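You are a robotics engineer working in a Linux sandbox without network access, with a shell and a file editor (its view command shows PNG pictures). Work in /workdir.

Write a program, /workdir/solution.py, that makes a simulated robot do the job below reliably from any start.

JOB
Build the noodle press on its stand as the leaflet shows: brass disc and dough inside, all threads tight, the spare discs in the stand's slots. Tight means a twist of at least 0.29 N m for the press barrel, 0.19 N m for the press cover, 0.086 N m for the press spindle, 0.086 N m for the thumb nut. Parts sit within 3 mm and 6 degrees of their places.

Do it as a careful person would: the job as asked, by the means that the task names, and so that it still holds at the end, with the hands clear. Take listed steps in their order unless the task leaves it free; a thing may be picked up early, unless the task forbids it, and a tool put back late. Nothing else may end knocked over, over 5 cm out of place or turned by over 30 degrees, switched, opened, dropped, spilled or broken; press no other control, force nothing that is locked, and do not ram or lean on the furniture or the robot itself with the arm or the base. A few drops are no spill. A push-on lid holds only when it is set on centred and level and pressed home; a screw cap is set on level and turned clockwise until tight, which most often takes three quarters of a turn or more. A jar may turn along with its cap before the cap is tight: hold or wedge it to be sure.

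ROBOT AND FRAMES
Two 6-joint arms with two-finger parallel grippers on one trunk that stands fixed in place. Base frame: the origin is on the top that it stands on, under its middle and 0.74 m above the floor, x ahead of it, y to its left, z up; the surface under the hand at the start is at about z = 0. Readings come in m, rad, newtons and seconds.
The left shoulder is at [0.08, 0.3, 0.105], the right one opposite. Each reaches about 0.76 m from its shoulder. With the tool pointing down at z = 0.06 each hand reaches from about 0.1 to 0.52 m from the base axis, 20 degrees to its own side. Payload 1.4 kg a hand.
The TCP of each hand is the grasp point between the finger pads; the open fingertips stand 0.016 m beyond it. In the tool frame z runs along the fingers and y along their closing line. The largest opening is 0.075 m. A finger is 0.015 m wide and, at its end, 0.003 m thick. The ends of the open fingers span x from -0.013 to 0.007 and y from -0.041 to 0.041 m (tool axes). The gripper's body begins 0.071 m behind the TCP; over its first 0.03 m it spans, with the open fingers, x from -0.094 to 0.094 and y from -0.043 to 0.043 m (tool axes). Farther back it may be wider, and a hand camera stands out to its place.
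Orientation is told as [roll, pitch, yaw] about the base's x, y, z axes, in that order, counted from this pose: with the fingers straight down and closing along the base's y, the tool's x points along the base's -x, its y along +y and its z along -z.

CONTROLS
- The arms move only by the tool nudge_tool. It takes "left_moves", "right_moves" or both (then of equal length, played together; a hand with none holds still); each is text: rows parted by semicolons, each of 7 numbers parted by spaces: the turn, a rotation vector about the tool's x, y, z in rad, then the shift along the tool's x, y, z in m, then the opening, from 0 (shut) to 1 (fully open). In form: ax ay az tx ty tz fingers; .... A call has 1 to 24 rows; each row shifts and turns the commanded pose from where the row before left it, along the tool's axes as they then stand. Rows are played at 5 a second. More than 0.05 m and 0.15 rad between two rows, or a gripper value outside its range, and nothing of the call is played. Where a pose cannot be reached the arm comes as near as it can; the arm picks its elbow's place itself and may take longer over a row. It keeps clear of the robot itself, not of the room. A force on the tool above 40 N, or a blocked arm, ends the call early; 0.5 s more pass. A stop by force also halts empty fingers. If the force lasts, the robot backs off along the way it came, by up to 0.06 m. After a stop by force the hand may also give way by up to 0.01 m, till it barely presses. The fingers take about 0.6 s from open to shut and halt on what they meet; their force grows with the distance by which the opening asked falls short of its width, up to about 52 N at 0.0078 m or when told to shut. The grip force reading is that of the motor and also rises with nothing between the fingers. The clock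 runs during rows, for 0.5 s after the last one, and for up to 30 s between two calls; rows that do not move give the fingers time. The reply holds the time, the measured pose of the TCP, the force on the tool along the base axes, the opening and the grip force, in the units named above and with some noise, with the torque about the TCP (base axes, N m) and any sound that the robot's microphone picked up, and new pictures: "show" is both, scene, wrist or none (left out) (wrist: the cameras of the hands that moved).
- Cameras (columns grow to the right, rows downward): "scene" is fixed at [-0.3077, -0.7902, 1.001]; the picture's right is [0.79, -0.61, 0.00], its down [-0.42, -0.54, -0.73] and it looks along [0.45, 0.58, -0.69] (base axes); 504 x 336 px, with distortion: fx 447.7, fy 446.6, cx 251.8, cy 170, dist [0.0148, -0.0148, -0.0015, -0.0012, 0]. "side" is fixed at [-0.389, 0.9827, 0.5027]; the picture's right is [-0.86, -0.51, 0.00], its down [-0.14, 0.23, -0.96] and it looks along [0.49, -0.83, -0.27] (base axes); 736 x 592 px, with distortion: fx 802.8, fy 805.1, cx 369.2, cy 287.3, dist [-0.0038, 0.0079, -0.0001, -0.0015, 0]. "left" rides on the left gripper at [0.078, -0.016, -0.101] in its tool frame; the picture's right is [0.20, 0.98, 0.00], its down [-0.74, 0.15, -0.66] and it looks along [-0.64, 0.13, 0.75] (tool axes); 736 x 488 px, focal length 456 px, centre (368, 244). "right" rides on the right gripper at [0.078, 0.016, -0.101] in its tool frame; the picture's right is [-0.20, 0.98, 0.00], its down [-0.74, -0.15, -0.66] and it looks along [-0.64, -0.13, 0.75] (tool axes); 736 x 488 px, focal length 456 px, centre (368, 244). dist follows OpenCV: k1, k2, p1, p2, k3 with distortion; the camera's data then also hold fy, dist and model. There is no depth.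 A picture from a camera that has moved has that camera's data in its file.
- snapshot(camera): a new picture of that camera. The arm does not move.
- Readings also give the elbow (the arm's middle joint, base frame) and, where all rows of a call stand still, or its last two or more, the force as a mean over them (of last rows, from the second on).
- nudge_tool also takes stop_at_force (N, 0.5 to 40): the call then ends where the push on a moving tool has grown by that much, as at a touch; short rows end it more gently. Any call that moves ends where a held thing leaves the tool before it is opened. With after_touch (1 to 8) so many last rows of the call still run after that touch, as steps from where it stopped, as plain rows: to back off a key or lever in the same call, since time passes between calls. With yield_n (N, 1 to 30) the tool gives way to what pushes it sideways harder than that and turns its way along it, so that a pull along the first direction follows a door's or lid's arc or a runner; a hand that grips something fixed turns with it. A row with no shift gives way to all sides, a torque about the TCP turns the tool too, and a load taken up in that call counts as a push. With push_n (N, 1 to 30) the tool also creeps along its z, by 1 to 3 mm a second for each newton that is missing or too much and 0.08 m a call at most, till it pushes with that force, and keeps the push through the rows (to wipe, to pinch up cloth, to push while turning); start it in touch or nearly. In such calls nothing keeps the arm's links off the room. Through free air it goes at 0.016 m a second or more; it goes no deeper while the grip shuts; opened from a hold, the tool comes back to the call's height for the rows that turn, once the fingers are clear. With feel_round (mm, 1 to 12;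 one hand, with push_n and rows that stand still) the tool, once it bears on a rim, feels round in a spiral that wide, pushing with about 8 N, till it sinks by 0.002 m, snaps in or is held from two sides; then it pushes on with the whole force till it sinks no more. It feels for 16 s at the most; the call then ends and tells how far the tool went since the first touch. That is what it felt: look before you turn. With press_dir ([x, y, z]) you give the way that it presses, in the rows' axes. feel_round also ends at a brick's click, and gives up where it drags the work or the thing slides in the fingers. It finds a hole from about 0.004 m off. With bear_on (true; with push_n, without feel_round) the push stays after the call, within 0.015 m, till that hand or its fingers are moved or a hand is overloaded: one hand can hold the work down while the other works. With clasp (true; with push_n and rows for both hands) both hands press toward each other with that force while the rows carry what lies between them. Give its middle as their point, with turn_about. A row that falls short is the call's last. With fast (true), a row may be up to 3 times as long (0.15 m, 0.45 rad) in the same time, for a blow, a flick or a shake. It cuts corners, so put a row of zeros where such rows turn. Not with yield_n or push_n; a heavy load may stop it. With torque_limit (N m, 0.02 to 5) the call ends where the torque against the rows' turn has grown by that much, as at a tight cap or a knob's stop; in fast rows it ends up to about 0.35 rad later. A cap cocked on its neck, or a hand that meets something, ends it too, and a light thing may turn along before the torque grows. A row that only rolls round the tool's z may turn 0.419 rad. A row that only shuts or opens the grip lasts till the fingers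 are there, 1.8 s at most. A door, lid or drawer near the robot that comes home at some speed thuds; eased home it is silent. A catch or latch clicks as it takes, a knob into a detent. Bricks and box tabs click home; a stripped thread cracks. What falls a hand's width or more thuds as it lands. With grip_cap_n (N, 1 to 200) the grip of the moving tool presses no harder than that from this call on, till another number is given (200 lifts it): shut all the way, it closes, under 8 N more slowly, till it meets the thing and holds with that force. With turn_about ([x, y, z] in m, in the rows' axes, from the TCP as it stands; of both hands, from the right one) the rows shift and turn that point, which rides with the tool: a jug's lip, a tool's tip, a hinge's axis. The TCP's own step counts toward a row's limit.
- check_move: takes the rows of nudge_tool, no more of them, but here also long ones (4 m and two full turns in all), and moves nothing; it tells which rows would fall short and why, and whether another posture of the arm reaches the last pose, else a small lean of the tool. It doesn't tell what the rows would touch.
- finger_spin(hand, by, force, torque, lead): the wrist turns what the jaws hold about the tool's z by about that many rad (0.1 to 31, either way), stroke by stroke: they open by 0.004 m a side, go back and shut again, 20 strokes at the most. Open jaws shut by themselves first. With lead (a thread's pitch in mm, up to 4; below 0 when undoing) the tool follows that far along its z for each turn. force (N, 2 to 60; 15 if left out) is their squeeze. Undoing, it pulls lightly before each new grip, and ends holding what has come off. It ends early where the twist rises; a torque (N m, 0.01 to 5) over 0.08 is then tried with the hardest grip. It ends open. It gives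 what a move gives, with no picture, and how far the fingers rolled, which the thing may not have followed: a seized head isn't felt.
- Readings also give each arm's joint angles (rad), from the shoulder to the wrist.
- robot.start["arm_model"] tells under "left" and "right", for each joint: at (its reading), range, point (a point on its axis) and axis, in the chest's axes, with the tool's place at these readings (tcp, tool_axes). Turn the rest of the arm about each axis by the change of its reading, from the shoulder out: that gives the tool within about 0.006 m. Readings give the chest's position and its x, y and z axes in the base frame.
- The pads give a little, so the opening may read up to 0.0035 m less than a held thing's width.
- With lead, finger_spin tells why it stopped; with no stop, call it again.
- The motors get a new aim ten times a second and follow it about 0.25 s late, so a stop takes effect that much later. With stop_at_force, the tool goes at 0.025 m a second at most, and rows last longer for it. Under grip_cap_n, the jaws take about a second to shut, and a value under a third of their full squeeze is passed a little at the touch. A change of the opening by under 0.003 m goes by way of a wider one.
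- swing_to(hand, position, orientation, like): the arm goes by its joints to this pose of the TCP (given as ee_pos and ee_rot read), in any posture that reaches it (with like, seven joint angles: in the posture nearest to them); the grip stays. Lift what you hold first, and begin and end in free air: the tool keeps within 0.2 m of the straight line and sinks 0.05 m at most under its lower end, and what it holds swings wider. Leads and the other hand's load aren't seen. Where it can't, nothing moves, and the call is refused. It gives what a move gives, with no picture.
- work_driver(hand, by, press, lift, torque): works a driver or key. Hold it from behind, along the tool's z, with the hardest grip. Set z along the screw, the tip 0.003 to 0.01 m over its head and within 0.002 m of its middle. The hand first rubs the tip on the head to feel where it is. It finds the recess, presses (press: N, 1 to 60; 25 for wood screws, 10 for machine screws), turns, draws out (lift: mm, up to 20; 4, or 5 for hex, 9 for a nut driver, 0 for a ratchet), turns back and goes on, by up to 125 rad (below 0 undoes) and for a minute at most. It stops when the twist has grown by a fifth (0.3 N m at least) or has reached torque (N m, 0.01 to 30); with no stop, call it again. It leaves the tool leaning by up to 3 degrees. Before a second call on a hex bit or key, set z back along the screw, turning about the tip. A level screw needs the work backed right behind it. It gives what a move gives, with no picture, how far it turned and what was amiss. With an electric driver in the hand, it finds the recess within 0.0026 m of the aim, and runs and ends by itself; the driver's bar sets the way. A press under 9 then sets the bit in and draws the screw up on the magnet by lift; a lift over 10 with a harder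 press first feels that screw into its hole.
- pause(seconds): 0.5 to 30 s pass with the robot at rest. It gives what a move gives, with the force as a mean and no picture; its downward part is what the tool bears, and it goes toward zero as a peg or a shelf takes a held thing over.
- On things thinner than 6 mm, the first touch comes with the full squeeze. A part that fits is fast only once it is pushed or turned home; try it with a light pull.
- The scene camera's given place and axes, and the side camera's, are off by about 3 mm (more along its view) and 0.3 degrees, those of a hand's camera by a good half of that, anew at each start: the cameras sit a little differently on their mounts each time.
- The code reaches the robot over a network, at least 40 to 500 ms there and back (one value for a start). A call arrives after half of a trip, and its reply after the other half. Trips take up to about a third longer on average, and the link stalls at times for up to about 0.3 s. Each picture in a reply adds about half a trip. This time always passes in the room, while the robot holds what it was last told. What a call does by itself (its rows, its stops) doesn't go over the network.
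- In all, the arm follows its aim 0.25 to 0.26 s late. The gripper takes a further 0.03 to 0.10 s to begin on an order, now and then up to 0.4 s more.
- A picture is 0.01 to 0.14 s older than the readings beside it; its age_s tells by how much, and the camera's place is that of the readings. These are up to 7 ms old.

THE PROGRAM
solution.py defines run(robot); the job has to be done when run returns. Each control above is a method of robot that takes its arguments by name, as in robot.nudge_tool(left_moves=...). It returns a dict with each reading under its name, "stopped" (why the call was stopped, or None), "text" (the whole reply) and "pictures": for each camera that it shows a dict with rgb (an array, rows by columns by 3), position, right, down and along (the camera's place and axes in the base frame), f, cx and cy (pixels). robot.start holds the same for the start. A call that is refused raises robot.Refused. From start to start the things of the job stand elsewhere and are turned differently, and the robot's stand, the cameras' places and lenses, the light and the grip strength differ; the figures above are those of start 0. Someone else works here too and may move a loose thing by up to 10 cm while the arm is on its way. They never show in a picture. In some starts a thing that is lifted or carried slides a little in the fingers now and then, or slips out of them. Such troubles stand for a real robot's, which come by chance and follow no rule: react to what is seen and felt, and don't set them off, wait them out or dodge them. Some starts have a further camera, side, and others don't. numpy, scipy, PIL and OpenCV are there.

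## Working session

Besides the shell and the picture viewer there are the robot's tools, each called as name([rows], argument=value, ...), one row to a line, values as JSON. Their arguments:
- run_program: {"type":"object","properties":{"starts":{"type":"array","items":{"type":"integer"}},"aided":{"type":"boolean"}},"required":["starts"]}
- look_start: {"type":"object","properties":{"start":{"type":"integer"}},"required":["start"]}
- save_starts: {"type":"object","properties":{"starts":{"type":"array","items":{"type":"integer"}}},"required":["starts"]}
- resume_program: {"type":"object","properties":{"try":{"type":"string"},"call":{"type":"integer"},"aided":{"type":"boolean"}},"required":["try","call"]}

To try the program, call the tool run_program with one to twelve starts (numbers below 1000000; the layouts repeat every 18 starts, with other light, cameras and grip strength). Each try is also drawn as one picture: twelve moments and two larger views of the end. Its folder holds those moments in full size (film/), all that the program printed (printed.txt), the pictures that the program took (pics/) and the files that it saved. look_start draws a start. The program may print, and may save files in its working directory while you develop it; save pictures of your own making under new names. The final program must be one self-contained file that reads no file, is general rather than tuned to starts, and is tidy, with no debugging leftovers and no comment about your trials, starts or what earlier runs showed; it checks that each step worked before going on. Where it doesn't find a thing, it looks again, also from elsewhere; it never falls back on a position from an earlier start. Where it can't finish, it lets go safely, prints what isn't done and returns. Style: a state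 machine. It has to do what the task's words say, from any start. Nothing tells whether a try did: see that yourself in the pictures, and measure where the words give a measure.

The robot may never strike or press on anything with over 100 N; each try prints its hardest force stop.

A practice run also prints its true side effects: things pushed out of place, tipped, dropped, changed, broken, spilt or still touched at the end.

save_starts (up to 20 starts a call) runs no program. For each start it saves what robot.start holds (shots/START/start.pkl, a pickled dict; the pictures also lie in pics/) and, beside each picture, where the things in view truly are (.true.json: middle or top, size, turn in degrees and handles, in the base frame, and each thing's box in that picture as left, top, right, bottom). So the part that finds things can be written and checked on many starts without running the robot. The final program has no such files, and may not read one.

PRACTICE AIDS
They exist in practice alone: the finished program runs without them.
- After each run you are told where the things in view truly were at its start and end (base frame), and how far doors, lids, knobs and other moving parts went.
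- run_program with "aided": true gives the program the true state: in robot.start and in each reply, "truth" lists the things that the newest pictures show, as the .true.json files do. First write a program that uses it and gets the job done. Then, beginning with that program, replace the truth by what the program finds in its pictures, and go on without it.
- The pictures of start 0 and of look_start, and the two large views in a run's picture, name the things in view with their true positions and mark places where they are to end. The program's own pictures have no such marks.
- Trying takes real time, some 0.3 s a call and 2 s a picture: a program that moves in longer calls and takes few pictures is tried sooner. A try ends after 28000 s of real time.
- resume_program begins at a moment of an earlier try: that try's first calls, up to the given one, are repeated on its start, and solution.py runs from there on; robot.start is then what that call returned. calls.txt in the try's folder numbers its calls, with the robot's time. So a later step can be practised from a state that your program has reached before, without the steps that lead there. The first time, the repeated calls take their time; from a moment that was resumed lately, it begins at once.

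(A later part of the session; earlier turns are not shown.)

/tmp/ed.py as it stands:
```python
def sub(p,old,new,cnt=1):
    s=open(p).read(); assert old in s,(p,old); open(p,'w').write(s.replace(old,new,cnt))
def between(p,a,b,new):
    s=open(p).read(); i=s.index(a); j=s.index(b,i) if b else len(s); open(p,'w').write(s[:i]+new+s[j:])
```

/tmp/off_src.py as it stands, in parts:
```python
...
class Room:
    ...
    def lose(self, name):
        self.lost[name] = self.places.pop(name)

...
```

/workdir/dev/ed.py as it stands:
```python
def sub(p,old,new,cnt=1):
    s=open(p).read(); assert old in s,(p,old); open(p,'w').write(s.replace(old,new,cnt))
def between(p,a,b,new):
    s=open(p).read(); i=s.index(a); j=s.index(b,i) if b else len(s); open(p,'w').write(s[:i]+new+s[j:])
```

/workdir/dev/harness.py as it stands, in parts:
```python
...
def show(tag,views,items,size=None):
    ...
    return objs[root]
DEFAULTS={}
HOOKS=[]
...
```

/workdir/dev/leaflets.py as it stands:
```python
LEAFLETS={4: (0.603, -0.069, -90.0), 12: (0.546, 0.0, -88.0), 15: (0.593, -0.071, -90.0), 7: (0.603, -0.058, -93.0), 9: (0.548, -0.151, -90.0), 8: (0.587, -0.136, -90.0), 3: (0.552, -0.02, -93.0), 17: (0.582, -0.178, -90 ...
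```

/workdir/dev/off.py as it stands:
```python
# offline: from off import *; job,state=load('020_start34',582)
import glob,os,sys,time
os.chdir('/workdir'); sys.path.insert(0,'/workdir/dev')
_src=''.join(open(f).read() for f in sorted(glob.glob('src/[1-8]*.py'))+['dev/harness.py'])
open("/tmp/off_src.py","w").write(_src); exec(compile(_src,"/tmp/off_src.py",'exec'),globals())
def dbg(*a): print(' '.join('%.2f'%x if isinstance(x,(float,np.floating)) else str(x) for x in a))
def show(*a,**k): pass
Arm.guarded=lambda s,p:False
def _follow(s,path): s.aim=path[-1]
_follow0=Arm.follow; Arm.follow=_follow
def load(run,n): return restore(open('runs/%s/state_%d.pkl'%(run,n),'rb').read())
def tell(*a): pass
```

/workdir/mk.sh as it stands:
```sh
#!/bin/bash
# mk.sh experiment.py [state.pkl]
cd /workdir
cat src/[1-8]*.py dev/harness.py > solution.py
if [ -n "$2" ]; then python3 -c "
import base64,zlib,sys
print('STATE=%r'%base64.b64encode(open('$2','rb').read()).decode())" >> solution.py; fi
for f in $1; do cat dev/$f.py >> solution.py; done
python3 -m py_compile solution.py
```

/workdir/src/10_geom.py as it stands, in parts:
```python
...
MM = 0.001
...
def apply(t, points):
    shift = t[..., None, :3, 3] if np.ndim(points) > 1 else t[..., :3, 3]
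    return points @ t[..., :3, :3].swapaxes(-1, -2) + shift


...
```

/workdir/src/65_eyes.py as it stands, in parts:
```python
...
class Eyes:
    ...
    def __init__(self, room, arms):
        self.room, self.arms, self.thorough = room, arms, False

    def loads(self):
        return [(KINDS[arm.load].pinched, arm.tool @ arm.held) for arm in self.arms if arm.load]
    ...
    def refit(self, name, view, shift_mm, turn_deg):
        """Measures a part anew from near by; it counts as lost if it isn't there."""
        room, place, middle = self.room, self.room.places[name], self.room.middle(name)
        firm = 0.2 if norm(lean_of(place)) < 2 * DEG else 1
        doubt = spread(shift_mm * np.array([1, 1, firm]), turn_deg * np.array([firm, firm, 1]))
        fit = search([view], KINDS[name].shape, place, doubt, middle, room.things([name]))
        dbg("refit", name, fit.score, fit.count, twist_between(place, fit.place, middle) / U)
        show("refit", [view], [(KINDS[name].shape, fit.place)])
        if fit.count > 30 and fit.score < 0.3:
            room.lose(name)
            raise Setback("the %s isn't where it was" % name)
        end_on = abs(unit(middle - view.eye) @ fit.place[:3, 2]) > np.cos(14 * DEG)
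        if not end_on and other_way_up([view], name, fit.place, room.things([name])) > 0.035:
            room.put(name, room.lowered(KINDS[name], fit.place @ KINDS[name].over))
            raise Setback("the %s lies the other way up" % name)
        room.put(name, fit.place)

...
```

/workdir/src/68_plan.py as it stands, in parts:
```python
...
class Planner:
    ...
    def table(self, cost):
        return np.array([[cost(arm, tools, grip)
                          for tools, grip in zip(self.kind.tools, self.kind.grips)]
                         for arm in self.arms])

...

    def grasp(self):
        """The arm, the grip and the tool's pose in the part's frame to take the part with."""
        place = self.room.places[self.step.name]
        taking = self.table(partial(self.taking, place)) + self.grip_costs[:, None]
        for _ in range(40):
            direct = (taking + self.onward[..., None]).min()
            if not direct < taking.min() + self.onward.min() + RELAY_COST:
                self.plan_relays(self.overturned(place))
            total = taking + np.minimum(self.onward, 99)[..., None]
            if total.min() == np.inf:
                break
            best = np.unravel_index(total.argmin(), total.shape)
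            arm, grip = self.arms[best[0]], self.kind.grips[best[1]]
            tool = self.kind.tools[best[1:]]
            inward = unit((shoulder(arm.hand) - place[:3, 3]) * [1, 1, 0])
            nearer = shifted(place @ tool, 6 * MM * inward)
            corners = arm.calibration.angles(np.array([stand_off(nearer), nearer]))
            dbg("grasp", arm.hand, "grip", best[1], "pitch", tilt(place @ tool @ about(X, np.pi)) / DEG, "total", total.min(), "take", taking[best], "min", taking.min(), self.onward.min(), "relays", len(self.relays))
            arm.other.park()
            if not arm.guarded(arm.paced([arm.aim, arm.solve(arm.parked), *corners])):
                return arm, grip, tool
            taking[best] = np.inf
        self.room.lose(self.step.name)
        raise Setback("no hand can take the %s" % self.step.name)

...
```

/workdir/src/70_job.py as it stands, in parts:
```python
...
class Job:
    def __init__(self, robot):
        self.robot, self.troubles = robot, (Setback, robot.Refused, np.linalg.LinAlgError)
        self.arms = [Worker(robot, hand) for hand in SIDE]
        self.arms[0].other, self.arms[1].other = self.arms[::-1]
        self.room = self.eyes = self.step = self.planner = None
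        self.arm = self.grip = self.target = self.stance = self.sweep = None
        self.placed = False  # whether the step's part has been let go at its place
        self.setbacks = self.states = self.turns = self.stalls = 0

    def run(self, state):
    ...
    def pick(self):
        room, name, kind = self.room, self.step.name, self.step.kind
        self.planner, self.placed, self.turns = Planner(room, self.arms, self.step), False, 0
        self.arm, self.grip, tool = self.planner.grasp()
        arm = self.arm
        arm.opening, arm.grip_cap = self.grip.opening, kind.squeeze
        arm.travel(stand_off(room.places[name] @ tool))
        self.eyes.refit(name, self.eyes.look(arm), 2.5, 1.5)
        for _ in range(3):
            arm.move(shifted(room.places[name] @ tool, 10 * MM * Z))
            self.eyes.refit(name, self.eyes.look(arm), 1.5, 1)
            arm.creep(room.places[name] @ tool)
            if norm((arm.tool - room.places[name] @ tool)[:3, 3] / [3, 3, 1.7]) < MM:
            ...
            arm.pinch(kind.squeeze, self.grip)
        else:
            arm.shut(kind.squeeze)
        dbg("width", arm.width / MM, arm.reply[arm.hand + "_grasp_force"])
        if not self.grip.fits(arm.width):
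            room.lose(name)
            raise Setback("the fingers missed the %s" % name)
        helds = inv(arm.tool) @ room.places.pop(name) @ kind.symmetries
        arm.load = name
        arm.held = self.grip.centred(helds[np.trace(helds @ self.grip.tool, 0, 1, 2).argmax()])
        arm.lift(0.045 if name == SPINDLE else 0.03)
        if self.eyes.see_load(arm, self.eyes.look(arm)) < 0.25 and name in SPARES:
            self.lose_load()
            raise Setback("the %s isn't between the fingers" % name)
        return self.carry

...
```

```bash
cd /workdir; cp -r src src_old11; cd dev; cat > /tmp/e1.py <<'EOF'
from ed import sub
sub('../src/65_eyes.py','''        self.room, self.arms, self.thorough = room, arms, False
''','''        self.room, self.arms, self.thorough = room, arms, False
        self.doubted = []  # the spots at which a part didn't show well from near by
''')
sub('../src/65_eyes.py','''        """Measures a part anew from near by; it counts as lost if it isn't there."""''',
'''        """Measures a part anew from near by; it counts as lost if it doesn't show. Each time that
        it is then found at the same spot again, a poorer sight of it will do."""''')
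sub('../src/65_eyes.py','''        if fit.count > 30 and fit.score < 0.3:
            room.lose(name)
''','''        if fit.count > 30 and fit.score < 0.3:
            if fit.score > 0.3 * 0.6 ** sum(norm(spot - middle) < 8 * MM for spot in self.doubted):
                return
            self.doubted.append(middle)
            room.lose(name)
''')
sub('../src/68_plan.py','''    def grasp(self):
        """The arm, the grip and the tool's pose in the part's frame to take the part with."""
        place = self.room.places[self.step.name]
        taking = self.table(partial(self.taking, place)) + self.grip_costs[:, None]
''','''    def grasp(self, failed):
        """The arm, the grip and the tool's pose in the part's frame to take the part with. It shuns
        the tool poses that have failed."""
        place = self.room.places[self.step.name]
        taking = self.table(partial(self.taking, place)) + self.grip_costs[:, None]
        for tool in failed:
            taking += norm(apply(place @ self.kind.tools - tool, 0.1 * (X - Z)), axis=-1) < 0.025
''')
sub('../src/70_job.py','''        self.arm, self.grip, tool = self.planner.grasp()
''','''        self.arm, self.grip, tool = self.planner.grasp(self.tried)
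        self.tried.append(room.places[name] @ tool)
''')
sub('../src/70_job.py','''        arm.load = name
''','''        arm.load, self.tried = name, []
''')
sub('../src/70_job.py','''        self.placed = False  # whether the step's part has been let go at its place
''','''        self.placed = False  # whether the step's part has been let go at its place
        self.tried = []  # the tool's poses for the grips tried since a part was last taken
''')
sub('harness.py',"DEFAULTS={}","DEFAULTS={'Job':{'tried':[]},'Eyes':{'doubted':[]}}")
EOF
cp /tmp/e1.py e_tmp.py; python3 e_tmp.py; cd ..; grep -n "def apply" -A4 src/10_geom.py; cat src/50_arm.py
```

```text
45:def apply(t, points):
46-    shift = t[..., None, :3, 3] if np.ndim(points) > 1 else t[..., :3, 3]
47-    return points @ t[..., :3, :3].swapaxes(-1, -2) + shift
48-
49-
# ---------------------------------------------------------------------------------------------
# One arm: moving it exactly in spite of its soft joints, and looking through its camera
# ---------------------------------------------------------------------------------------------

STIFFNESS = np.array([80.0, 80, 80, 10, 10, 10])
FRICTION_LAG = np.array([5, 9, 9, 6.5, 5, 4.5]) * 1e-3
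ROWS_PER_CALL = 24


class Setback(Exception):
    """A step did not go as planned."""


def eased(count):
    """Fractions of a way, one for each row, that start and stop gently."""
    rows = np.arange(count) + 0.5
    speed = np.minimum(np.minimum(rows + 0.5, count - rows) / 2, 1)
    return np.cumsum(speed) / speed.sum()


def row(start, goal, opening):
    step = inv(start) @ goal
    numbers = (*rotvec(step), *step[:3, 3], np.clip(opening / FULL_OPENING, 0, 1))
    return " ".join("%.7f" % number for number in numbers)


class Arm:
    """command is the pose that the robot was last given, aim the joint angles that are meant, lead
    the way that each joint last went, and trim what makes up for a miss. held is the pose of the
    load in the tool frame, and gripped the width at which the fingers met it."""

    def __init__(self, robot, hand):
        self.robot, self.hand, self.reply = robot, hand, robot.start
        self.calibration = Calibration(hand)
        self.command, self.aim, self.lead, self.trim = self.reading, self.angles, 0.0, 0.0
        self.opening, self.grip_cap = FULL_OPENING, 200
        self.load, self.held, self.gripped = None, None, 0.0
        self.stated_mount = inv(self.reading) @ camera_pose(robot.start["pictures"][hand])
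        self.mount = self.stated_mount

    @property
    def reading(self):
        rotation = Rotation.from_euler("xyz", self.reply[self.hand + "_ee_rot"]).as_matrix()
        return pose(self.reply[self.hand + "_ee_pos"], rotation @ FINGERS_DOWN)

    @property
    def angles(self):
        return joints(self.hand, self.reading)

    @property
    def lean(self):
        return np.clip((joints(self.hand, self.command) - self.angles) / 0.004, -1, 1)

    @property
    def tool(self):
        return self.calibration.tool(self.angles, self.lean)

    @property
    def aimed(self):
        return self.calibration.tool(self.aim)

    @property
    def width(self):
        return self.reply[self.hand + "_grip_width"]

    @property
    def torque(self):
        """The torque against a clockwise turn about the vertical."""
        return self.reply[self.hand + "_torque"][2]

    @property
    def emptied(self):
        return ("left the tool" in (self.reply.get("stopped") or "")
                or self.reply[self.hand + "_grasp_force"] < 0.8
                or self.width < 0.7 * self.gripped - 2 * MM)

    def solve(self, tool):
        angles = self.calibration.angles(tool)
        if self.calibration.margin(angles).min() < 0:
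            raise Setback("a pose is out of reach")
        return angles

    def send(self, commands, fast=False, **stops):
        """Plays joint commands, one a row. Tells whether one of the given stops cut that short."""
        rows, previous = [], joints(self.hand, self.command)
        longest = np.array([0.048, 0.147]) * (3 if fast else 1)
        for angles in np.clip(commands, JOINT_LOW + 0.004, JOINT_HIGH - 0.004):
            way = twist_between(self.command, chain(self.hand, angles)[0])
            pieces = int((norm(way.reshape(2, 3), axis=1) / longest).max()) + 1
            for target in chain(self.hand, np.linspace(previous, angles, pieces + 1)[1:])[0]:
                rows.append(row(self.command, target, self.opening))
                self.command = target
            previous = angles
        for first in range(0, len(rows), ROWS_PER_CALL):
            moves = {self.hand + "_moves": ";".join(rows[first:first + ROWS_PER_CALL]), **stops}
            self.reply = self.robot.nudge_tool(grip_cap_n=self.grip_cap, fast=fast, **moves)
            if self.reply["stopped"]:
                self.halted()
                if stops and not self.emptied:
                    return True
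                raise Setback(self.reply["stopped"])
            if "out of reach" in self.reply["text"]:
                self.regain_command()
                raise Setback("the %s arm fell short" % self.hand)
            if self.load and self.emptied:
                raise Setback("the %s has left the fingers" % self.load)
        return False

    def halted(self):
        self.command, self.aim, self.lead, self.trim = self.reading, self.angles, 0.0, 0.0

    def regain_command(self):
        """Sets the commanded pose to the present one, where it is only roughly known."""
        self.halted()
        with suppress(self.robot.Refused):
            self.reply = self.robot.swing_to(hand=self.hand,
                                             position=self.reply[self.hand + "_ee_pos"],
                                             orientation=self.reply[self.hand + "_ee_rot"])

    def guarded(self, path):
        """Whether the robot would halt the arm on this path to keep it clear of itself."""
        some = np.unique(np.linspace(0, len(path) - 1, ROWS_PER_CALL).round().astype(int))
        tools = [self.command, *chain(self.hand, np.array(path)[some])[0]]
        rows = ";".join(row(a, b, self.opening) for a, b in zip(tools, tools[1:]))
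        answer = self.robot.check_move(**{self.hand + "_moves": rows})["text"]
        dbg("  guard", answer[:300]) if "would meet" in answer else None
        return "would meet" in answer

    def commands(self, path, trim=0.0, press=0.0):
        """Commands that lead each joint along a path by what friction and the load hold it back,
        and that press down with so many newtons."""
        commands, lift = [], (KINDS[self.load].weight if self.load else 0) - press
        for angles in path:
            self.lead = np.clip(self.lead + (angles + trim - self.aim - self.trim) / 1.5e-3, -1, 1)
            self.aim, self.trim = angles, trim
            tool, points, axes = chain(self.hand, angles)
            sag = lift * np.cross(axes, apply(tool, PAD) - points)[:, 2] / STIFFNESS
            commands.append(angles + trim + FRICTION_LAG * self.lead + sag)
        return commands

    def straight(self, start, goal, step_mm):
        """Joint angles along a straight line of the tool."""
        way = twist_between(start, goal)
        count = max(norm(way[:3]) / (step_mm * MM), norm(way[3:]) / 0.1)
        return self.solve(twisted(start, np.outer(eased(int(count + 2)), way), start[:3, 3]))

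    def paced(self, corners, speed=1.0):
        """Joint angles, a row apart at travelling speed, along straight lines of the joints."""
        fine = np.vstack([np.linspace(a, b, 8) for a, b in zip(corners, corners[1:])])
        tools = chain(self.hand, fine)[0]
        shifts = norm(np.diff(tools[:, :3, 3], axis=0), axis=1)
        turns = norm(np.diff(tools[:, :3, :3], axis=0), axis=(1, 2)) / np.sqrt(2)
        rows = np.r_[0, np.cumsum(np.maximum(shifts / 0.04, turns / 0.135) / speed + 1e-6)]
        marks = eased(int(rows[-1] + 2.5)) * rows[-1]
        return np.transpose([np.interp(marks, rows, column) for column in fine.T])

    def follow(self, path):
        self.send(self.commands([*path, path[-1]]))

    def move(self, *goals, step_mm=10.0):
        starts = (self.aimed, *goals)
        self.follow(np.vstack([self.straight(a, b, step_mm) for a, b in zip(starts, goals)]))

    def creep(self, goal):
        """Goes through free air by short steps, each of which makes up for some of the miss."""
        start = self.aimed
        way = twist_between(start, goal)
        for share in np.linspace(0, 1, int(norm(way[:3]) / (2.6 * MM)) + 2)[1:]:
            trim = self.trim + 0.5 * (self.aim - self.calibration.angles(self.tool))
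            self.send(self.commands([self.solve(twisted(start, share * way, start[:3, 3]))], trim))
            dbg("  creep", share, twist_between(self.aimed, self.tool, (self.tool @ self.held)[:3, 3] if self.load else None) / U, self.trim * 1e3)

    def lower(self, goal):
        """Sinks by short steps to just under a goal, or until something bears the tool. Tells how
        high over the goal it ends."""
        height = (self.aimed - goal)[2, 3]
        while -2 * MM < (self.tool - goal)[2, 3] < height + 5.5 * MM:
            height -= 2.5 * MM
            self.send(self.commands([self.solve(shifted(goal, height * Z))], self.trim))
        dbg("  lowered", height / MM, twist_between(goal, self.tool, (goal @ self.held)[:3, 3]) / U)
        return (self.tool - goal)[2, 3]

    def rub(self, goal, centre, count):
        """Goes to and fro over a goal, another way at each count, while a rim bears the load. Gives
        the goal, moved under the tool if that has sunk."""
        rows, height = (count + np.arange(1, ROWS_PER_CALL + 1) / ROWS_PER_CALL), self.tool[2, 3]
        shifts = rot(np.outer(3.7 * rows, Z)) @ X * np.sin(3 * np.pi * rows)[:, None]
        turns = np.outer(np.sin(2 * np.pi * rows), Z)
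        twists = np.c_[shifts * min(3 + count / 2, 5) * MM, turns * min(2 + count, 6) * DEG]
        self.send(self.commands(self.solve(twisted(self.aimed, twists, centre)), self.trim))
        dbg("  rubbed", count, twist_between(goal, self.tool, centre) / U, self.reply[self.hand + "_wrist_force"])
        if self.tool[2, 3] > height - 2.5 * MM:
            return goal
        return twisted(goal, twist_between(goal, self.tool, centre) * [1, 1, 0, 0, 0, 1], centre)

    def arc(self, start, centre, angle, sink=0.0, step=0.14):
        """Joint angles that turn the tool clockwise about an upright axis."""
        twists = np.outer(eased(int(abs(angle) / step + 2.5)), np.r_[-sink * Z, -angle * Z])
        return self.solve(twisted(start, twists, centre))

    def shut(self, squeeze, opening=0.0, rows=1):
        self.opening, self.grip_cap = opening, squeeze
        self.send([joints(self.hand, self.command)] * rows)
        self.gripped = self.width

    def pinch(self, squeeze, grip):
        """Closes the fingers on a soft thing no further than it bears, anew if they barely hold it.
        As they settle, the robot may take the thing for lost."""
        for _ in range(4):
            self.shut(squeeze, grip.opening, rows=2)
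            for rows in (5, 3):
                with suppress(Setback):
                    self.shut(squeeze, grip.width - 8.4 * MM, rows)
            if self.width < grip.width - 4.8 * MM:
                break
        self.gripped = self.width

    def release(self, opening):
        """Takes the strain off the arm, and opens the fingers."""
        self.aim, self.lead, self.trim, self.load = self.angles, 0.0, 0.0, None
        self.send([self.aim])
        self.opening = min(opening, FULL_OPENING)
        self.send([self.aim] * 2)

    def find_mount(self, pictures):
        """Finds where the camera sits from how the open fingers show in its pictures."""
        views = [View(picture) for picture in pictures]
        for view in views:
            view.camera = self.stated_mount
        wires, offsets = finger_wires(self.hand, self.width), np.arange(-7, 7.1, 0.5) * MM
        moves = np.array([pose(self.stated_mount[:3, :3] @ [a, b, 0])
                          for a in offsets for b in offsets])
        best = moves[rate_moves(views, wires, np.eye(4), moves, 3).argmax()]
        fit = Fit(views, wires, np.eye(4), spread(2, 0.2), (6, 4, 2),
                  pivot=self.stated_mount[:3, 3], start=best)
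        self.mount = inv(fit.place) @ self.stated_mount

    def picture(self):
        return self.robot.snapshot(camera=self.hand)["pictures"][self.hand]

    def look(self):
        view = View(self.picture())
        view.camera = self.tool @ self.mount
        mask_fingers(view, self.tool, self.width)
        return view
```

```bash
cd /workdir; export OMP_NUM_THREADS=1 OPENBLAS_NUM_THREADS=1; ./mk.sh ""; cd dev; timeout 200 python3 mock.py "[14]" 1 2>&1 | tail -5 | cut -c1-200
```

```text
14 12 |rin r15/1 |dis l15/1 |bar l26/1 W1 Sl37,130/2 w51~ |rol l30/0 |pis l21/1 |cov r22/2 Sl45,130/2 |spi r37/0 Sr68,119/2 |han sq3 r8/6 l37/2 |nut l45/2 Sr59,119/3 |dis r14/2 w18~ |dis r19/1 w32~ w1
```

run_program(starts=[230], aided=true)

```text
start 230: the program ran to its end; ended at 1724 s after 1123 calls; force stops 0; side effects: none; picture: runs/062_start230/film.png
truly, at the start (base frame, m): six-sided ring middle [0.27, 0.04, 0.02], turned 60.0 degrees; brass disc middle [0.35, 0.115, 0.021], turned -90.0 degrees; steel disc middle [0.251, -0.08, 0.035], turned -180.0 degrees; copper disc middle [0.251, -0.02, 0.035], turned -180.0 degrees; black disc middle [0.251, -0.05, 0.035], turned -180.0 degrees; dough roll middle [0.279, 0.128, 0.04], turned 58.0 degrees; piston middle [0.236, 0.3, 0.012], turned -156.0 degrees; cross handle middle [0.295, -0.305, 0.025], turned 0.0 degrees; press barrel middle [0.276, 0.318, 0.024], turned 177.0 degrees; press cover middle [0.446, -0.388, 0.013], turned -115.0 degrees; press spindle middle [0.425, -0.305, 0.064], turned -90.0 degrees; thumb nut middle [0.182, -0.012, 0.01], turned 134.0 degrees; egg pakoda middle [0.368, 0.421, 0.025], turned 160.0 degrees; egg pakoda middle [0.444, 0.421, 0.025],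 turned -60.0 degrees; platter middle [0.45, 0.46, 0.006], turned -90.0 degrees; egg pakoda middle [0.444, 0.499, 0.025], turned -130.0 degrees
truly, at the end (base frame, m): six-sided ring middle [0.379, -0.024, 0.046], turned 85.0 degrees; brass disc middle [0.379, -0.024, 0.042], turned -111.0 degrees; steel disc middle [0.377, -0.091, 0.061], turned 179.0 degrees; copper disc middle [0.377, -0.12, 0.061], turned 179.0 degrees; black disc middle [0.378, -0.151, 0.061], turned 179.0 degrees; dough roll middle [0.378, -0.023, 0.071], turned 41.0 degrees; piston middle [0.379, -0.024, 0.11], turned -141.0 degrees; cross handle middle [0.379, -0.023, 0.209], turned 21.0 degrees; press barrel middle [0.379, -0.024, 0.085], turned -89.0 degrees; press cover middle [0.379, -0.024, 0.13], turned -115.0 degrees; press spindle middle [0.379, -0.024, 0.174], turned -68.0 degrees; thumb nut middle [0.379, -0.024, 0.224], turned 158.0 degrees; egg pakoda middle [0.368, 0.421, 0.025], turned 160.0 degrees; egg pakoda middle [0.444, 0.421, 0.025], turned -60.0 degrees; egg pakoda middle [0.368, 0.499, 0.025], turned 90.0 degrees; platter middle [0.45, 0.46, 0.006], turned -90.0 degrees
Setback in pick: the cross handle isn't where it was
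The press is built.
```

```bash
cd /workdir; grep -n "cross handle\|^ *[0-9]* *[0-9]* grasp\|delivery" runs/062_start230/log.txt | sed -n '/find cross handle/,/aim cross/p' | cut -c1-170 | tail -32
```

```text
853: 686  1011 == find cross handle real 1044
865: 695  1024 == pick cross handle real 1053
866: 695  1024 grasp right grip 6 pitch 8.00 total 5.81 take 0.18 min 0.18 0.11 relays 60
870: 701  1036 refit cross handle 0.54 184 [ 0.01  0.85  1.37 -0.47  0.57 -0.01]
872: 703  1039 refit cross handle 0.49 203 [ 0.21 -0.21  0.28 -0.54  0.24 -0.08]
878: 709  1047   !! MOVED cross handle [0.295, -0.304, 0.025] [0.297, -0.304, 0.056] 1.00 0
881: 710  1047 == carry cross handle real 1074
882: 710  1047 delivery inf relayed 4.84
883: 710  1047 == regrip cross handle real 1074
892: 726  1067 refit cross handle 0.49 195 [ 1.4  -0.13  1.11  0.02 -0.6  -0.25]
893: 726  1067 == pick cross handle real 1091
894: 726  1067 grasp right grip 10 pitch 37.13 total 1.77 take 1.12 min 0.96 0.11 relays 0
897: 730  1072 refit cross handle 0.41 183 [-0.38 -2.73  1.17 -0.29 -0.4  -0.25]
899: 732  1075 refit cross handle 0.26 218 [ 0.02  0.8  -0.26 -0.01 -0.1   0.15]
900: 732  1075 SETBACK the cross handle isn't where it was
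901: 732  1075 == recover cross handle real 1098
902: 734  1078 == find cross handle real 1101
927: 754  1102 find cross handle 0.36 (array([130.22,  48.02,   5.05]), np.float64(8.537736462515939e-07))
929: 754  1102 == pick cross handle real 1148
930: 754  1102 grasp right grip 24 pitch 37.00 total 2.00 take 1.83 min 1.19 0.15 relays 0
934: 760  1139 refit cross handle 0.30 218 [ 2.49  3.98 -0.57  0.75 -0.18 -0.45]
936: 762  1142 refit cross handle 0.23 218 [ 2.58  4.16  0.1   0.54 -0.03 -0.51]
942: 768  1149   !! MOVED cross handle [0.128, 0.052, 0.005] [0.126, 0.05, 0.036] 79.00 1
945: 769  1149 == carry cross handle real 1170
947: 771  1153 == aim cross handle real 1173
```

```bash
cd /workdir; python3 - <<'EOF'
import cv2,glob,numpy as np
fs=[f for f in sorted(glob.glob('runs/062_start230/d07[2-7]*.jpg'))][:8]
print(fs)
ims=[cv2.imread(f)[:, :320] for f in fs]
while len(ims)<8: ims.append(ims[-1]*0)
cv2.imwrite('v/a.png',np.vstack([np.hstack(ims[:4]),np.hstack(ims[4:])]))
EOF
```

```text
['runs/062_start230/d0726_063_refit.jpg', 'runs/062_start230/d0730_064_refit.jpg', 'runs/062_start230/d0732_065_refit.jpg', 'runs/062_start230/d0743_066_square.jpg', 'runs/062_start230/d0760_067_refit.jpg', 'runs/062_start230/d0762_068_refit.jpg', 'runs/062_start230/d0769_069_held.jpg', 'runs/062_start230/d0772_070_held.jpg']
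```

View /workdir/v/a.png

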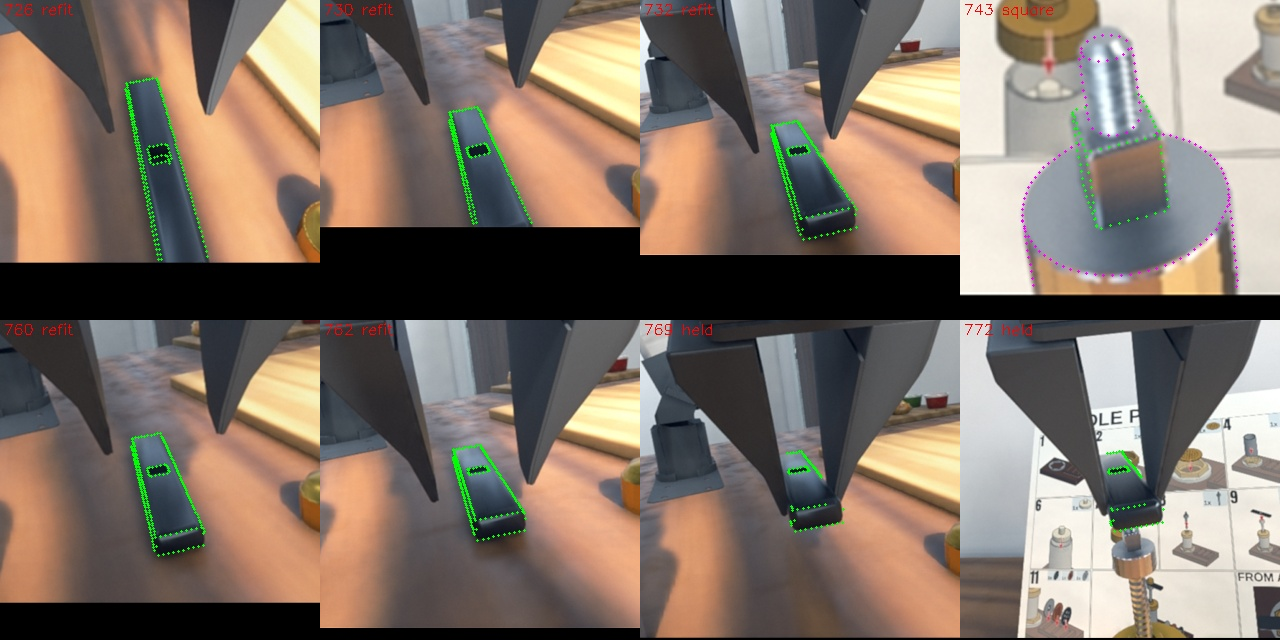

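```bash
cd /workdir/dev; cat > e_tmp.py <<'EOF'
from ed import sub
sub('../src/65_eyes.py','''        if fit.count > 30 and fit.score < 0.3:
            if fit.score > 0.3 * 0.6 ** sum(norm(spot - middle) < 8 * MM for spot in self.doubted):
                return
''','''        repeats = sum(norm(spot - middle) < 10 * MM for spot in self.doubted)
        if fit.count > 30 and fit.score < 0.3 * 0.65 ** repeats:
''')
EOF
python3 e_tmp.py; cd ..; export OMP_NUM_THREADS=1 OPENBLAS_NUM_THREADS=1; ./mk.sh ""; (cd dev; timeout 200 python3 mock.py "[14]" 1 2>&1 | tail -2 | cut -c1-400); python3 build.py; wc solution.py; grep -n "repeats\|self.tried\|failed" solution.py
```

```text
14 12 |rin r15/1 |dis l15/1 |bar l26/1 W1 Sl37,130/2 w51~ |rol l30/0 |pis l21/1 |cov r22/2 Sl45,130/2 |spi r37/0 Sr68,119/2 |han sq3 r8/6 l37/2 |nut l45/2 Sr59,119/3 |dis r14/2 w18~ |dis r19/1 w32~ w16~ |dis r24/0 w23~ 1159s cpu43
2335 lines
unused local contour eye
  2333  13243 112598 solution.py
1634:        repeats = sum(norm(spot - middle) < 10 * MM for spot in self.doubted)
1635:        if fit.count > 30 and fit.score < 0.3 * 0.65 ** repeats:
1885:    def grasp(self, failed):
1887:        the tool poses that have failed."""
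1890:        for tool in failed:
1975:        self.tried = []  # the tool's poses for the grips tried since a part was last taken
2024:        self.arm, self.grip, tool = self.planner.grasp(self.tried)
2025:        self.tried.append(room.places[name] @ tool)
2044:        arm.load, self.tried = name, []
```

run_program(starts=[258,269,266,261,264,252,259,254])

```text
start 258: the program ran to its end; ended at 1929 s after 1156 calls; force stops 0; side effects: none; picture: runs/063_start258/film.png
truly, at the start (base frame, m): six-sided ring middle [0.247, 0.267, 0.02], turned -126.0 degrees; brass disc middle [0.35, 0.215, 0.021], turned -90.0 degrees; steel disc middle [0.251, 0.02, 0.035], turned -180.0 degrees; copper disc middle [0.251, 0.08, 0.035], turned 180.0 degrees; black disc middle [0.251, 0.05, 0.035], turned -180.0 degrees; dough roll middle [0.153, 0.161, 0.028], turned -75.0 degrees; piston middle [0.202, 0.121, 0.021], turned 85.0 degrees; cross handle middle [0.295, -0.205, 0.025], turned 0.0 degrees; press barrel middle [0.5, 0.406, 0.024], turned 172.0 degrees; press cover middle [0.421, -0.304, 0.013], turned -52.0 degrees; press spindle middle [0.425, -0.205, 0.064], turned -90.0 degrees; thumb nut middle [0.24, -0.157, 0.022], turned -31.0 degrees; noodle press leaflet middle [0.596, 0.139, 0.133], turned -87.0 degrees; egg pakoda middle [0.368, 0.521, 0.025], turned 160.0 degrees; egg pakoda middle [0.444, 0.521, 0.025], turned -60.0 degrees; red chutney pot middle [0.528, 0.521, 0.026], turned -90.0 degrees
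truly, at the end (base frame, m): six-sided ring middle [0.38, 0.075, 0.046], turned -155.0 degrees; brass disc middle [0.379, 0.075, 0.042], turned -109.0 degrees; steel disc middle [0.38, 0.008, 0.061], turned 179.0 degrees; copper disc middle [0.379, -0.021, 0.061], turned 179.0 degrees; black disc middle [0.379, -0.051, 0.061], turned 179.0 degrees; dough roll middle [0.379, 0.074, 0.071], turned -107.0 degrees; piston middle [0.38, 0.075, 0.11], turned 0.0 degrees; cross handle middle [0.38, 0.075, 0.209], turned 16.0 degrees; press barrel middle [0.38, 0.075, 0.085], turned -31.0 degrees; press cover middle [0.38, 0.075, 0.13], turned -142.0 degrees; press spindle middle [0.38, 0.075, 0.174], turned -68.0 degrees; thumb nut middle [0.38, 0.075, 0.224], turned 21.0 degrees; egg pakoda middle [0.368, 0.521, 0.025], turned 160.0 degrees; bamboo parts board middle [0.34, 0.05, 0.02], turned -90.0 degrees; egg pakoda middle [0.444, 0.521, 0.025], turned -60.0 degrees; press stand middle [0.379, 0.03, 0.031], turned -91.0 degrees
Setback in insert: a pose is out of reach
The press is built.

start 269: the program ran to its end; ended at 1898 s after 1072 calls; force stops 0; side effects: none; picture: runs/063_start269/film.png
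truly, at the start (base frame, m): six-sided ring middle [0.273, 0.001, 0.02], turned -177.0 degrees; brass disc middle [0.35, 0.065, 0.021], turned -90.0 degrees; steel disc middle [0.251, -0.13, 0.035], turned 180.0 degrees; copper disc middle [0.251, -0.07, 0.035], turned 180.0 degrees; black disc middle [0.251, -0.1, 0.035], turned 180.0 degrees; dough roll middle [0.521, 0.151, 0.028], turned -145.0 degrees; piston middle [0.472, 0.225, 0.012], turned 25.0 degrees; cross handle middle [0.295, -0.355, 0.025], turned 0.0 degrees; press barrel middle [0.165, 0.004, 0.043], turned -126.0 degrees; press cover middle [0.331, -0.441, 0.013], turned 84.0 degrees; press spindle middle [0.425, -0.355, 0.064], turned -90.0 degrees; thumb nut middle [0.25, -0.413, 0.015], turned 164.0 degrees; egg pakoda middle [0.368, 0.371, 0.025], turned 160.0 degrees; egg pakoda middle [0.444, 0.371, 0.025], turned -60.0 degrees; platter middle [0.45, 0.41, 0.006], turned -90.0 degrees; red chutney pot middle [0.528, 0.371, 0.026], turned -90.0 degrees
truly, at the end (base frame, m): six-sided ring middle [0.38, -0.075, 0.046], turned -155.0 degrees; brass disc middle [0.381, -0.075, 0.042], turned -110.0 degrees; steel disc middle [0.378, -0.142, 0.061], turned -180.0 degrees; copper disc middle [0.38, -0.172, 0.061], turned -179.0 degrees; black disc middle [0.377, -0.202, 0.061], turned 180.0 degrees; dough roll middle [0.379, -0.075, 0.071], turned -172.0 degrees; piston middle [0.38, -0.074, 0.11], turned -6.0 degrees; cross handle middle [0.38, -0.075, 0.209], turned 29.0 degrees; press barrel middle [0.38, -0.075, 0.085], turned 55.0 degrees; press cover middle [0.38, -0.075, 0.13], turned 45.0 degrees; press spindle middle [0.38, -0.075, 0.174], turned -56.0 degrees; thumb nut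 middle [0.38, -0.075, 0.224], turned -77.0 degrees; egg pakoda middle [0.368, 0.371, 0.025], turned 160.0 degrees; egg pakoda middle [0.444, 0.371, 0.025], turned -60.0 degrees; press stand middle [0.38, -0.12, 0.031], turned -91.0 degrees; platter middle [0.45, 0.41, 0.006], turned -90.0 degrees
The press is built.

start 266: the program ran to its end; ended at 1745 s after 1104 calls; force stops 0; side effects: none; picture: runs/063_start266/film.png
truly, at the start (base frame, m): six-sided ring middle [0.27, 0.04, 0.02], turned 60.0 degrees; brass disc middle [0.35, 0.115, 0.021], turned -90.0 degrees; steel disc middle [0.251, -0.08, 0.035], turned -180.0 degrees; copper disc middle [0.251, -0.02, 0.035], turned -180.0 degrees; black disc middle [0.251, -0.05, 0.035], turned -180.0 degrees; dough roll middle [0.279, 0.128, 0.04], turned 58.0 degrees; piston middle [0.236, 0.3, 0.012], turned -156.0 degrees; cross handle middle [0.295, -0.305, 0.025], turned 0.0 degrees; press barrel middle [0.276, 0.318, 0.024], turned 177.0 degrees; press cover middle [0.446, -0.388, 0.013], turned -115.0 degrees; press spindle middle [0.425, -0.305, 0.064], turned -90.0 degrees; thumb nut middle [0.182, -0.012, 0.01], turned 134.0 degrees; egg pakoda middle [0.368, 0.421, 0.025], turned 160.0 degrees; egg pakoda middle [0.444, 0.421, 0.025], turned -60.0 degrees; platter middle [0.45, 0.46, 0.006], turned -90.0 degrees; egg pakoda middle [0.368, 0.499, 0.025], turned 90.0 degrees
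truly, at the end (base frame, m): six-sided ring middle [0.38, -0.024, 0.046], turned 85.0 degrees; brass disc middle [0.381, -0.024, 0.042], turned -110.0 degrees; steel disc middle [0.38, -0.091, 0.061], turned -1.0 degrees; copper disc middle [0.379, -0.121, 0.061], turned 0.0 degrees; black disc middle [0.378, -0.151, 0.061], turned 180.0 degrees; dough roll middle [0.38, -0.024, 0.071], turned 52.0 degrees; piston middle [0.381, -0.025, 0.11], turned -141.0 degrees; cross handle middle [0.38, -0.025, 0.209], turned 127.0 degrees; press barrel middle [0.38, -0.024, 0.085], turned -77.0 degrees; press cover middle [0.38, -0.024, 0.13], turned -115.0 degrees; press spindle middle [0.38, -0.024, 0.174], turned -52.0 degrees; thumb nut middle [0.38, -0.024, 0.224], turned 137.0 degrees; egg pakoda middle [0.368, 0.421, 0.025], turned 160.0 degrees; egg pakoda middle [0.444, 0.421, 0.025], turned -60.0 degrees; egg pakoda middle [0.368, 0.499, 0.025], turned 90.0 degrees; platter middle [0.45, 0.46, 0.006], turned -90.0 degrees
Setback in pick: the six-sided ring isn't where it was
The press is built.

start 261: the program ran to its end; ended at 1835 s after 1152 calls; force stops 0; side effects: none; picture: runs/063_start261/film.png
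truly, at the start (base frame, m): six-sided ring middle [0.222, 0.198, 0.02], turned 30.0 degrees; brass disc middle [0.3, 0.065, 0.021], turned -90.0 degrees; steel disc middle [0.201, -0.13, 0.035], turned 180.0 degrees; copper disc middle [0.201, -0.07, 0.035], turned 180.0 degrees; black disc middle [0.201, -0.1, 0.035], turned 180.0 degrees; dough roll middle [0.13, -0.002, 0.028], turned -149.0 degrees; piston middle [0.388, 0.061, 0.024], turned -144.0 degrees; cross handle middle [0.245, -0.355, 0.025], turned 0.0 degrees; press barrel middle [0.316, 0.23, 0.043], turned -91.0 degrees; press cover middle [0.246, -0.29, 0.025], turned -156.0 degrees; press spindle middle [0.375, -0.355, 0.064], turned -90.0 degrees; thumb nut middle [0.395, -0.433, 0.01], turned 60.0 degrees; egg pakoda middle [0.394, 0.371, 0.025], turned -60.0 degrees; red chutney pot middle [0.478, 0.371, 0.026], turned -90.0 degrees; egg pakoda middle [0.318, 0.371, 0.025], turned 160.0 degrees; platter middle [0.4, 0.41, 0.006], turned -90.0 degrees
truly, at the end (base frame, m): six-sided ring middle [0.33, -0.074, 0.046], turned -34.0 degrees; brass disc middle [0.331, -0.074, 0.042], turned -110.0 degrees; steel disc middle [0.329, -0.14, 0.061], turned 180.0 degrees; copper disc middle [0.331, -0.171, 0.061], turned -180.0 degrees; black disc middle [0.33, -0.2, 0.061], turned 180.0 degrees; dough roll middle [0.331, -0.075, 0.071], turned 174.0 degrees; piston middle [0.33, -0.075, 0.11], turned -143.0 degrees; cross handle middle [0.33, -0.075, 0.209], turned 33.0 degrees; press barrel middle [0.33, -0.074, 0.085], turned 79.0 degrees; press cover middle [0.33, -0.074, 0.13], turned 65.0 degrees; press spindle middle [0.33, -0.074, 0.174], turned -58.0 degrees; thumb nut middle [0.33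, -0.074, 0.224], turned -8.0 degrees; egg pakoda middle [0.318, 0.371, 0.025], turned 160.0 degrees; egg pakoda middle [0.394, 0.371, 0.025], turned -60.0 degrees; egg pakoda middle [0.318, 0.449, 0.025], turned 90.0 degrees; platter middle [0.4, 0.41, 0.006], turned -90.0 degrees
Setback in pick: the cross handle isn't where it was
The press is built.

start 264: the program ran to its end; ended at 1560 s after 1084 calls; force stops 0; side effects: none; picture: runs/063_start264/film.png
truly, at the start (base frame, m): six-sided ring middle [0.176, 0.132, 0.02], turned -86.0 degrees; brass disc middle [0.3, 0.165, 0.021], turned -90.0 degrees; steel disc middle [0.201, -0.03, 0.035], turned 180.0 degrees; copper disc middle [0.201, 0.03, 0.035], turned 180.0 degrees; black disc middle [0.201, 0.0, 0.035], turned 180.0 degrees; dough roll middle [0.236, 0.354, 0.028], turned -145.0 degrees; piston middle [0.371, 0.35, 0.012], turned 178.0 degrees; cross handle middle [0.245, -0.255, 0.025], turned 0.0 degrees; press barrel middle [0.317, 0.357, 0.024], turned -2.0 degrees; press cover middle [0.435, -0.32, 0.019], turned -36.0 degrees; press spindle middle [0.375, -0.255, 0.064], turned -90.0 degrees; thumb nut middle [0.142, -0.186, 0.01], turned 79.0 degrees; egg pakoda middle [0.394, 0.471, 0.025], turned -60.0 degrees; red chutney pot middle [0.478, 0.471, 0.026], turned -90.0 degrees; egg pakoda middle [0.318, 0.471, 0.025], turned 160.0 degrees; platter middle [0.4, 0.51, 0.006], turned -90.0 degrees
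truly, at the end (base frame, m): six-sided ring middle [0.33, 0.025, 0.046], turned -94.0 degrees; brass disc middle [0.331, 0.025, 0.042], turned -110.0 degrees; steel disc middle [0.329, -0.042, 0.061], turned 180.0 degrees; copper disc middle [0.329, -0.072, 0.061], turned 180.0 degrees; black disc middle [0.329, -0.101, 0.061], turned 180.0 degrees; dough roll middle [0.33, 0.024, 0.071], turned 122.0 degrees; piston middle [0.331, 0.025, 0.11], turned 117.0 degrees; cross handle middle [0.331, 0.025, 0.209], turned -1.0 degrees; press barrel middle [0.33, 0.025, 0.085], turned 88.0 degrees; press cover middle [0.33, 0.025, 0.13], turned -68.0 degrees; press spindle middle [0.33, 0.025, 0.174], turned -85.0 degrees; thumb nut middle [0.33, 0.025, 0.224], turned -174.0 degrees; egg pakoda middle [0.318, 0.471, 0.025], turned 160.0 degrees; egg pakoda middle [0.394, 0.471, 0.025], turned -60.0 degrees; red chutney pot middle [0.478, 0.471, 0.026], turned -90.0 degrees; platter middle [0.4, 0.51, 0.006], turned -90.0 degrees
The press is built.

start 252: the program ran to its end; ended at 1535 s after 1080 calls; force stops 0; side effects: none; picture: runs/063_start252/film.png
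truly, at the start (base frame, m): six-sided ring middle [0.361, 0.138, 0.02], turned 96.0 degrees; brass disc middle [0.3, 0.065, 0.021], turned -90.0 degrees; steel disc middle [0.201, -0.13, 0.035], turned 180.0 degrees; copper disc middle [0.201, -0.07, 0.035], turned 180.0 degrees; black disc middle [0.201, -0.1, 0.035], turned 180.0 degrees; dough roll middle [0.164, -0.029, 0.04], turned 9.0 degrees; piston middle [0.335, 0.242, 0.012], turned -42.0 degrees; cross handle middle [0.245, -0.355, 0.025], turned 0.0 degrees; press barrel middle [0.232, 0.253, 0.043], turned 74.0 degrees; press cover middle [0.147, -0.206, 0.021], turned -12.0 degrees; press spindle middle [0.375, -0.355, 0.064], turned -90.0 degrees; thumb nut middle [0.206, -0.308, 0.022], turned 70.0 degrees; egg pakoda middle [0.394, 0.371, 0.025], turned -60.0 degrees; red chutney pot middle [0.478, 0.371, 0.026], turned -90.0 degrees; egg pakoda middle [0.318, 0.371, 0.025], turned 160.0 degrees; platter middle [0.4, 0.41, 0.006], turned -90.0 degrees
truly, at the end (base frame, m): six-sided ring middle [0.331, -0.074, 0.046], turned 86.0 degrees; brass disc middle [0.33, -0.074, 0.042], turned -108.0 degrees; steel disc middle [0.331, -0.141, 0.061], turned 0.0 degrees; copper disc middle [0.331, -0.171, 0.061], turned 0.0 degrees; black disc middle [0.331, -0.201, 0.061], turned 179.0 degrees; dough roll middle [0.331, -0.074, 0.071], turned -18.0 degrees; piston middle [0.33, -0.074, 0.11], turned -87.0 degrees; cross handle middle [0.331, -0.074, 0.209], turned 145.0 degrees; press barrel middle [0.331, -0.074, 0.085], turned -151.0 degrees; press cover middle [0.331, -0.074, 0.13], turned 94.0 degrees; press spindle middle [0.331, -0.074, 0.174], turned -39.0 degrees; thumb nut middle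 [0.33, -0.074, 0.224], turned -45.0 degrees; egg pakoda middle [0.318, 0.371, 0.025], turned 160.0 degrees; egg pakoda middle [0.394, 0.371, 0.025], turned -60.0 degrees; egg pakoda middle [0.318, 0.449, 0.025], turned 90.0 degrees; platter middle [0.4, 0.41, 0.006], turned -90.0 degrees
The press is built.

start 259: the program ran to its end; ended at 1570 s after 1103 calls; force stops 0; side effects: none; picture: runs/063_start259/film.png
truly, at the start (base frame, m): six-sided ring middle [0.204, 0.11, 0.018], turned -72.0 degrees; brass disc middle [0.35, 0.115, 0.021], turned -90.0 degrees; steel disc middle [0.251, -0.08, 0.035], turned 180.0 degrees; copper disc middle [0.251, -0.02, 0.035], turned 180.0 degrees; black disc middle [0.251, -0.05, 0.035], turned 180.0 degrees; dough roll middle [0.405, 0.178, 0.04], turned -19.0 degrees; piston middle [0.177, -0.091, 0.012], turned -18.0 degrees; cross handle middle [0.295, -0.305, 0.025], turned 0.0 degrees; press barrel middle [0.193, 0.269, 0.043], turned 60.0 degrees; press cover middle [0.487, -0.351, 0.019], turned 5.0 degrees; press spindle middle [0.425, -0.305, 0.064], turned -90.0 degrees; thumb nut middle [0.465, -0.185, 0.022], turned -173.0 degrees; egg pakoda middle [0.368, 0.421, 0.025], turned 160.0 degrees; egg pakoda middle [0.444, 0.421, 0.025], turned -60.0 degrees; red chutney pot middle [0.528, 0.421, 0.026], turned -90.0 degrees; platter middle [0.45, 0.46, 0.006], turned -90.0 degrees
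truly, at the end (base frame, m): six-sided ring middle [0.38, -0.025, 0.046], turned -94.0 degrees; brass disc middle [0.38, -0.024, 0.042], turned -109.0 degrees; steel disc middle [0.379, -0.091, 0.061], turned 179.0 degrees; copper disc middle [0.38, -0.122, 0.061], turned -180.0 degrees; black disc middle [0.38, -0.151, 0.061], turned -180.0 degrees; dough roll middle [0.379, -0.023, 0.071], turned -44.0 degrees; piston middle [0.38, -0.024, 0.11], turned 11.0 degrees; cross handle middle [0.38, -0.025, 0.209], turned 21.0 degrees; press barrel middle [0.38, -0.025, 0.085], turned -133.0 degrees; press cover middle [0.38, -0.025, 0.13], turned -88.0 degrees; press spindle middle [0.38, -0.025, 0.174], turned -65.0 degrees; thumb nut middle [0.38, -0.025, 0.224], turned -122.0 degrees; egg pakoda middle [0.368, 0.421, 0.025], turned 160.0 degrees; egg pakoda middle [0.444, 0.421, 0.025], turned -60.0 degrees; egg pakoda middle [0.368, 0.499, 0.025], turned 90.0 degrees; platter middle [0.45, 0.46, 0.006], turned -90.0 degrees
The press is built.

start 254: the program ran to its end; ended at 1732 s after 1116 calls; force stops 0; side effects: none; picture: runs/063_start254/film.png
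truly, at the start (base frame, m): six-sided ring middle [0.184, 0.2, 0.015], turned -94.0 degrees; brass disc middle [0.35, 0.115, 0.021], turned -90.0 degrees; steel disc middle [0.251, -0.08, 0.035], turned 180.0 degrees; copper disc middle [0.251, -0.02, 0.035], turned 180.0 degrees; black disc middle [0.251, -0.05, 0.035], turned 180.0 degrees; dough roll middle [0.162, 0.038, 0.019], turned -93.0 degrees; piston middle [0.279, 0.092, 0.024], turned -27.0 degrees; cross handle middle [0.295, -0.305, 0.025], turned 0.0 degrees; press barrel middle [0.251, 0.295, 0.043], turned -42.0 degrees; press cover middle [0.158, -0.124, 0.013], turned -123.0 degrees; press spindle middle [0.425, -0.305, 0.064], turned -90.0 degrees; thumb nut middle [0.387, -0.255, 0.022], turned 178.0 degrees; egg pakoda middle [0.368, 0.421, 0.025], turned 160.0 degrees; egg pakoda middle [0.444, 0.421, 0.025], turned -60.0 degrees; red chutney pot middle [0.528, 0.421, 0.026], turned -90.0 degrees; platter middle [0.45, 0.46, 0.006], turned -90.0 degrees
truly, at the end (base frame, m): six-sided ring middle [0.379, -0.024, 0.046], turned -155.0 degrees; brass disc middle [0.379, -0.024, 0.042], turned -110.0 degrees; steel disc middle [0.379, -0.091, 0.061], turned 179.0 degrees; copper disc middle [0.378, -0.121, 0.061], turned 179.0 degrees; black disc middle [0.378, -0.151, 0.061], turned 178.0 degrees; dough roll middle [0.38, -0.025, 0.071], turned -123.0 degrees; piston middle [0.38, -0.024, 0.11], turned -44.0 degrees; cross handle middle [0.38, -0.024, 0.209], turned 30.0 degrees; press barrel middle [0.379, -0.024, 0.085], turned 95.0 degrees; press cover middle [0.379, -0.024, 0.13], turned 115.0 degrees; press spindle middle [0.379, -0.024, 0.174], turned -52.0 degrees; thumb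 nut middle [0.379, -0.024, 0.224], turned -130.0 degrees; egg pakoda middle [0.368, 0.421, 0.025], turned 160.0 degrees; egg pakoda middle [0.444, 0.421, 0.025], turned -60.0 degrees; egg pakoda middle [0.368, 0.499, 0.025], turned 90.0 degrees; press stand middle [0.379, -0.069, 0.031], turned -91.0 degrees
Setback in pick: the piston isn't where it was
The press is built.
```

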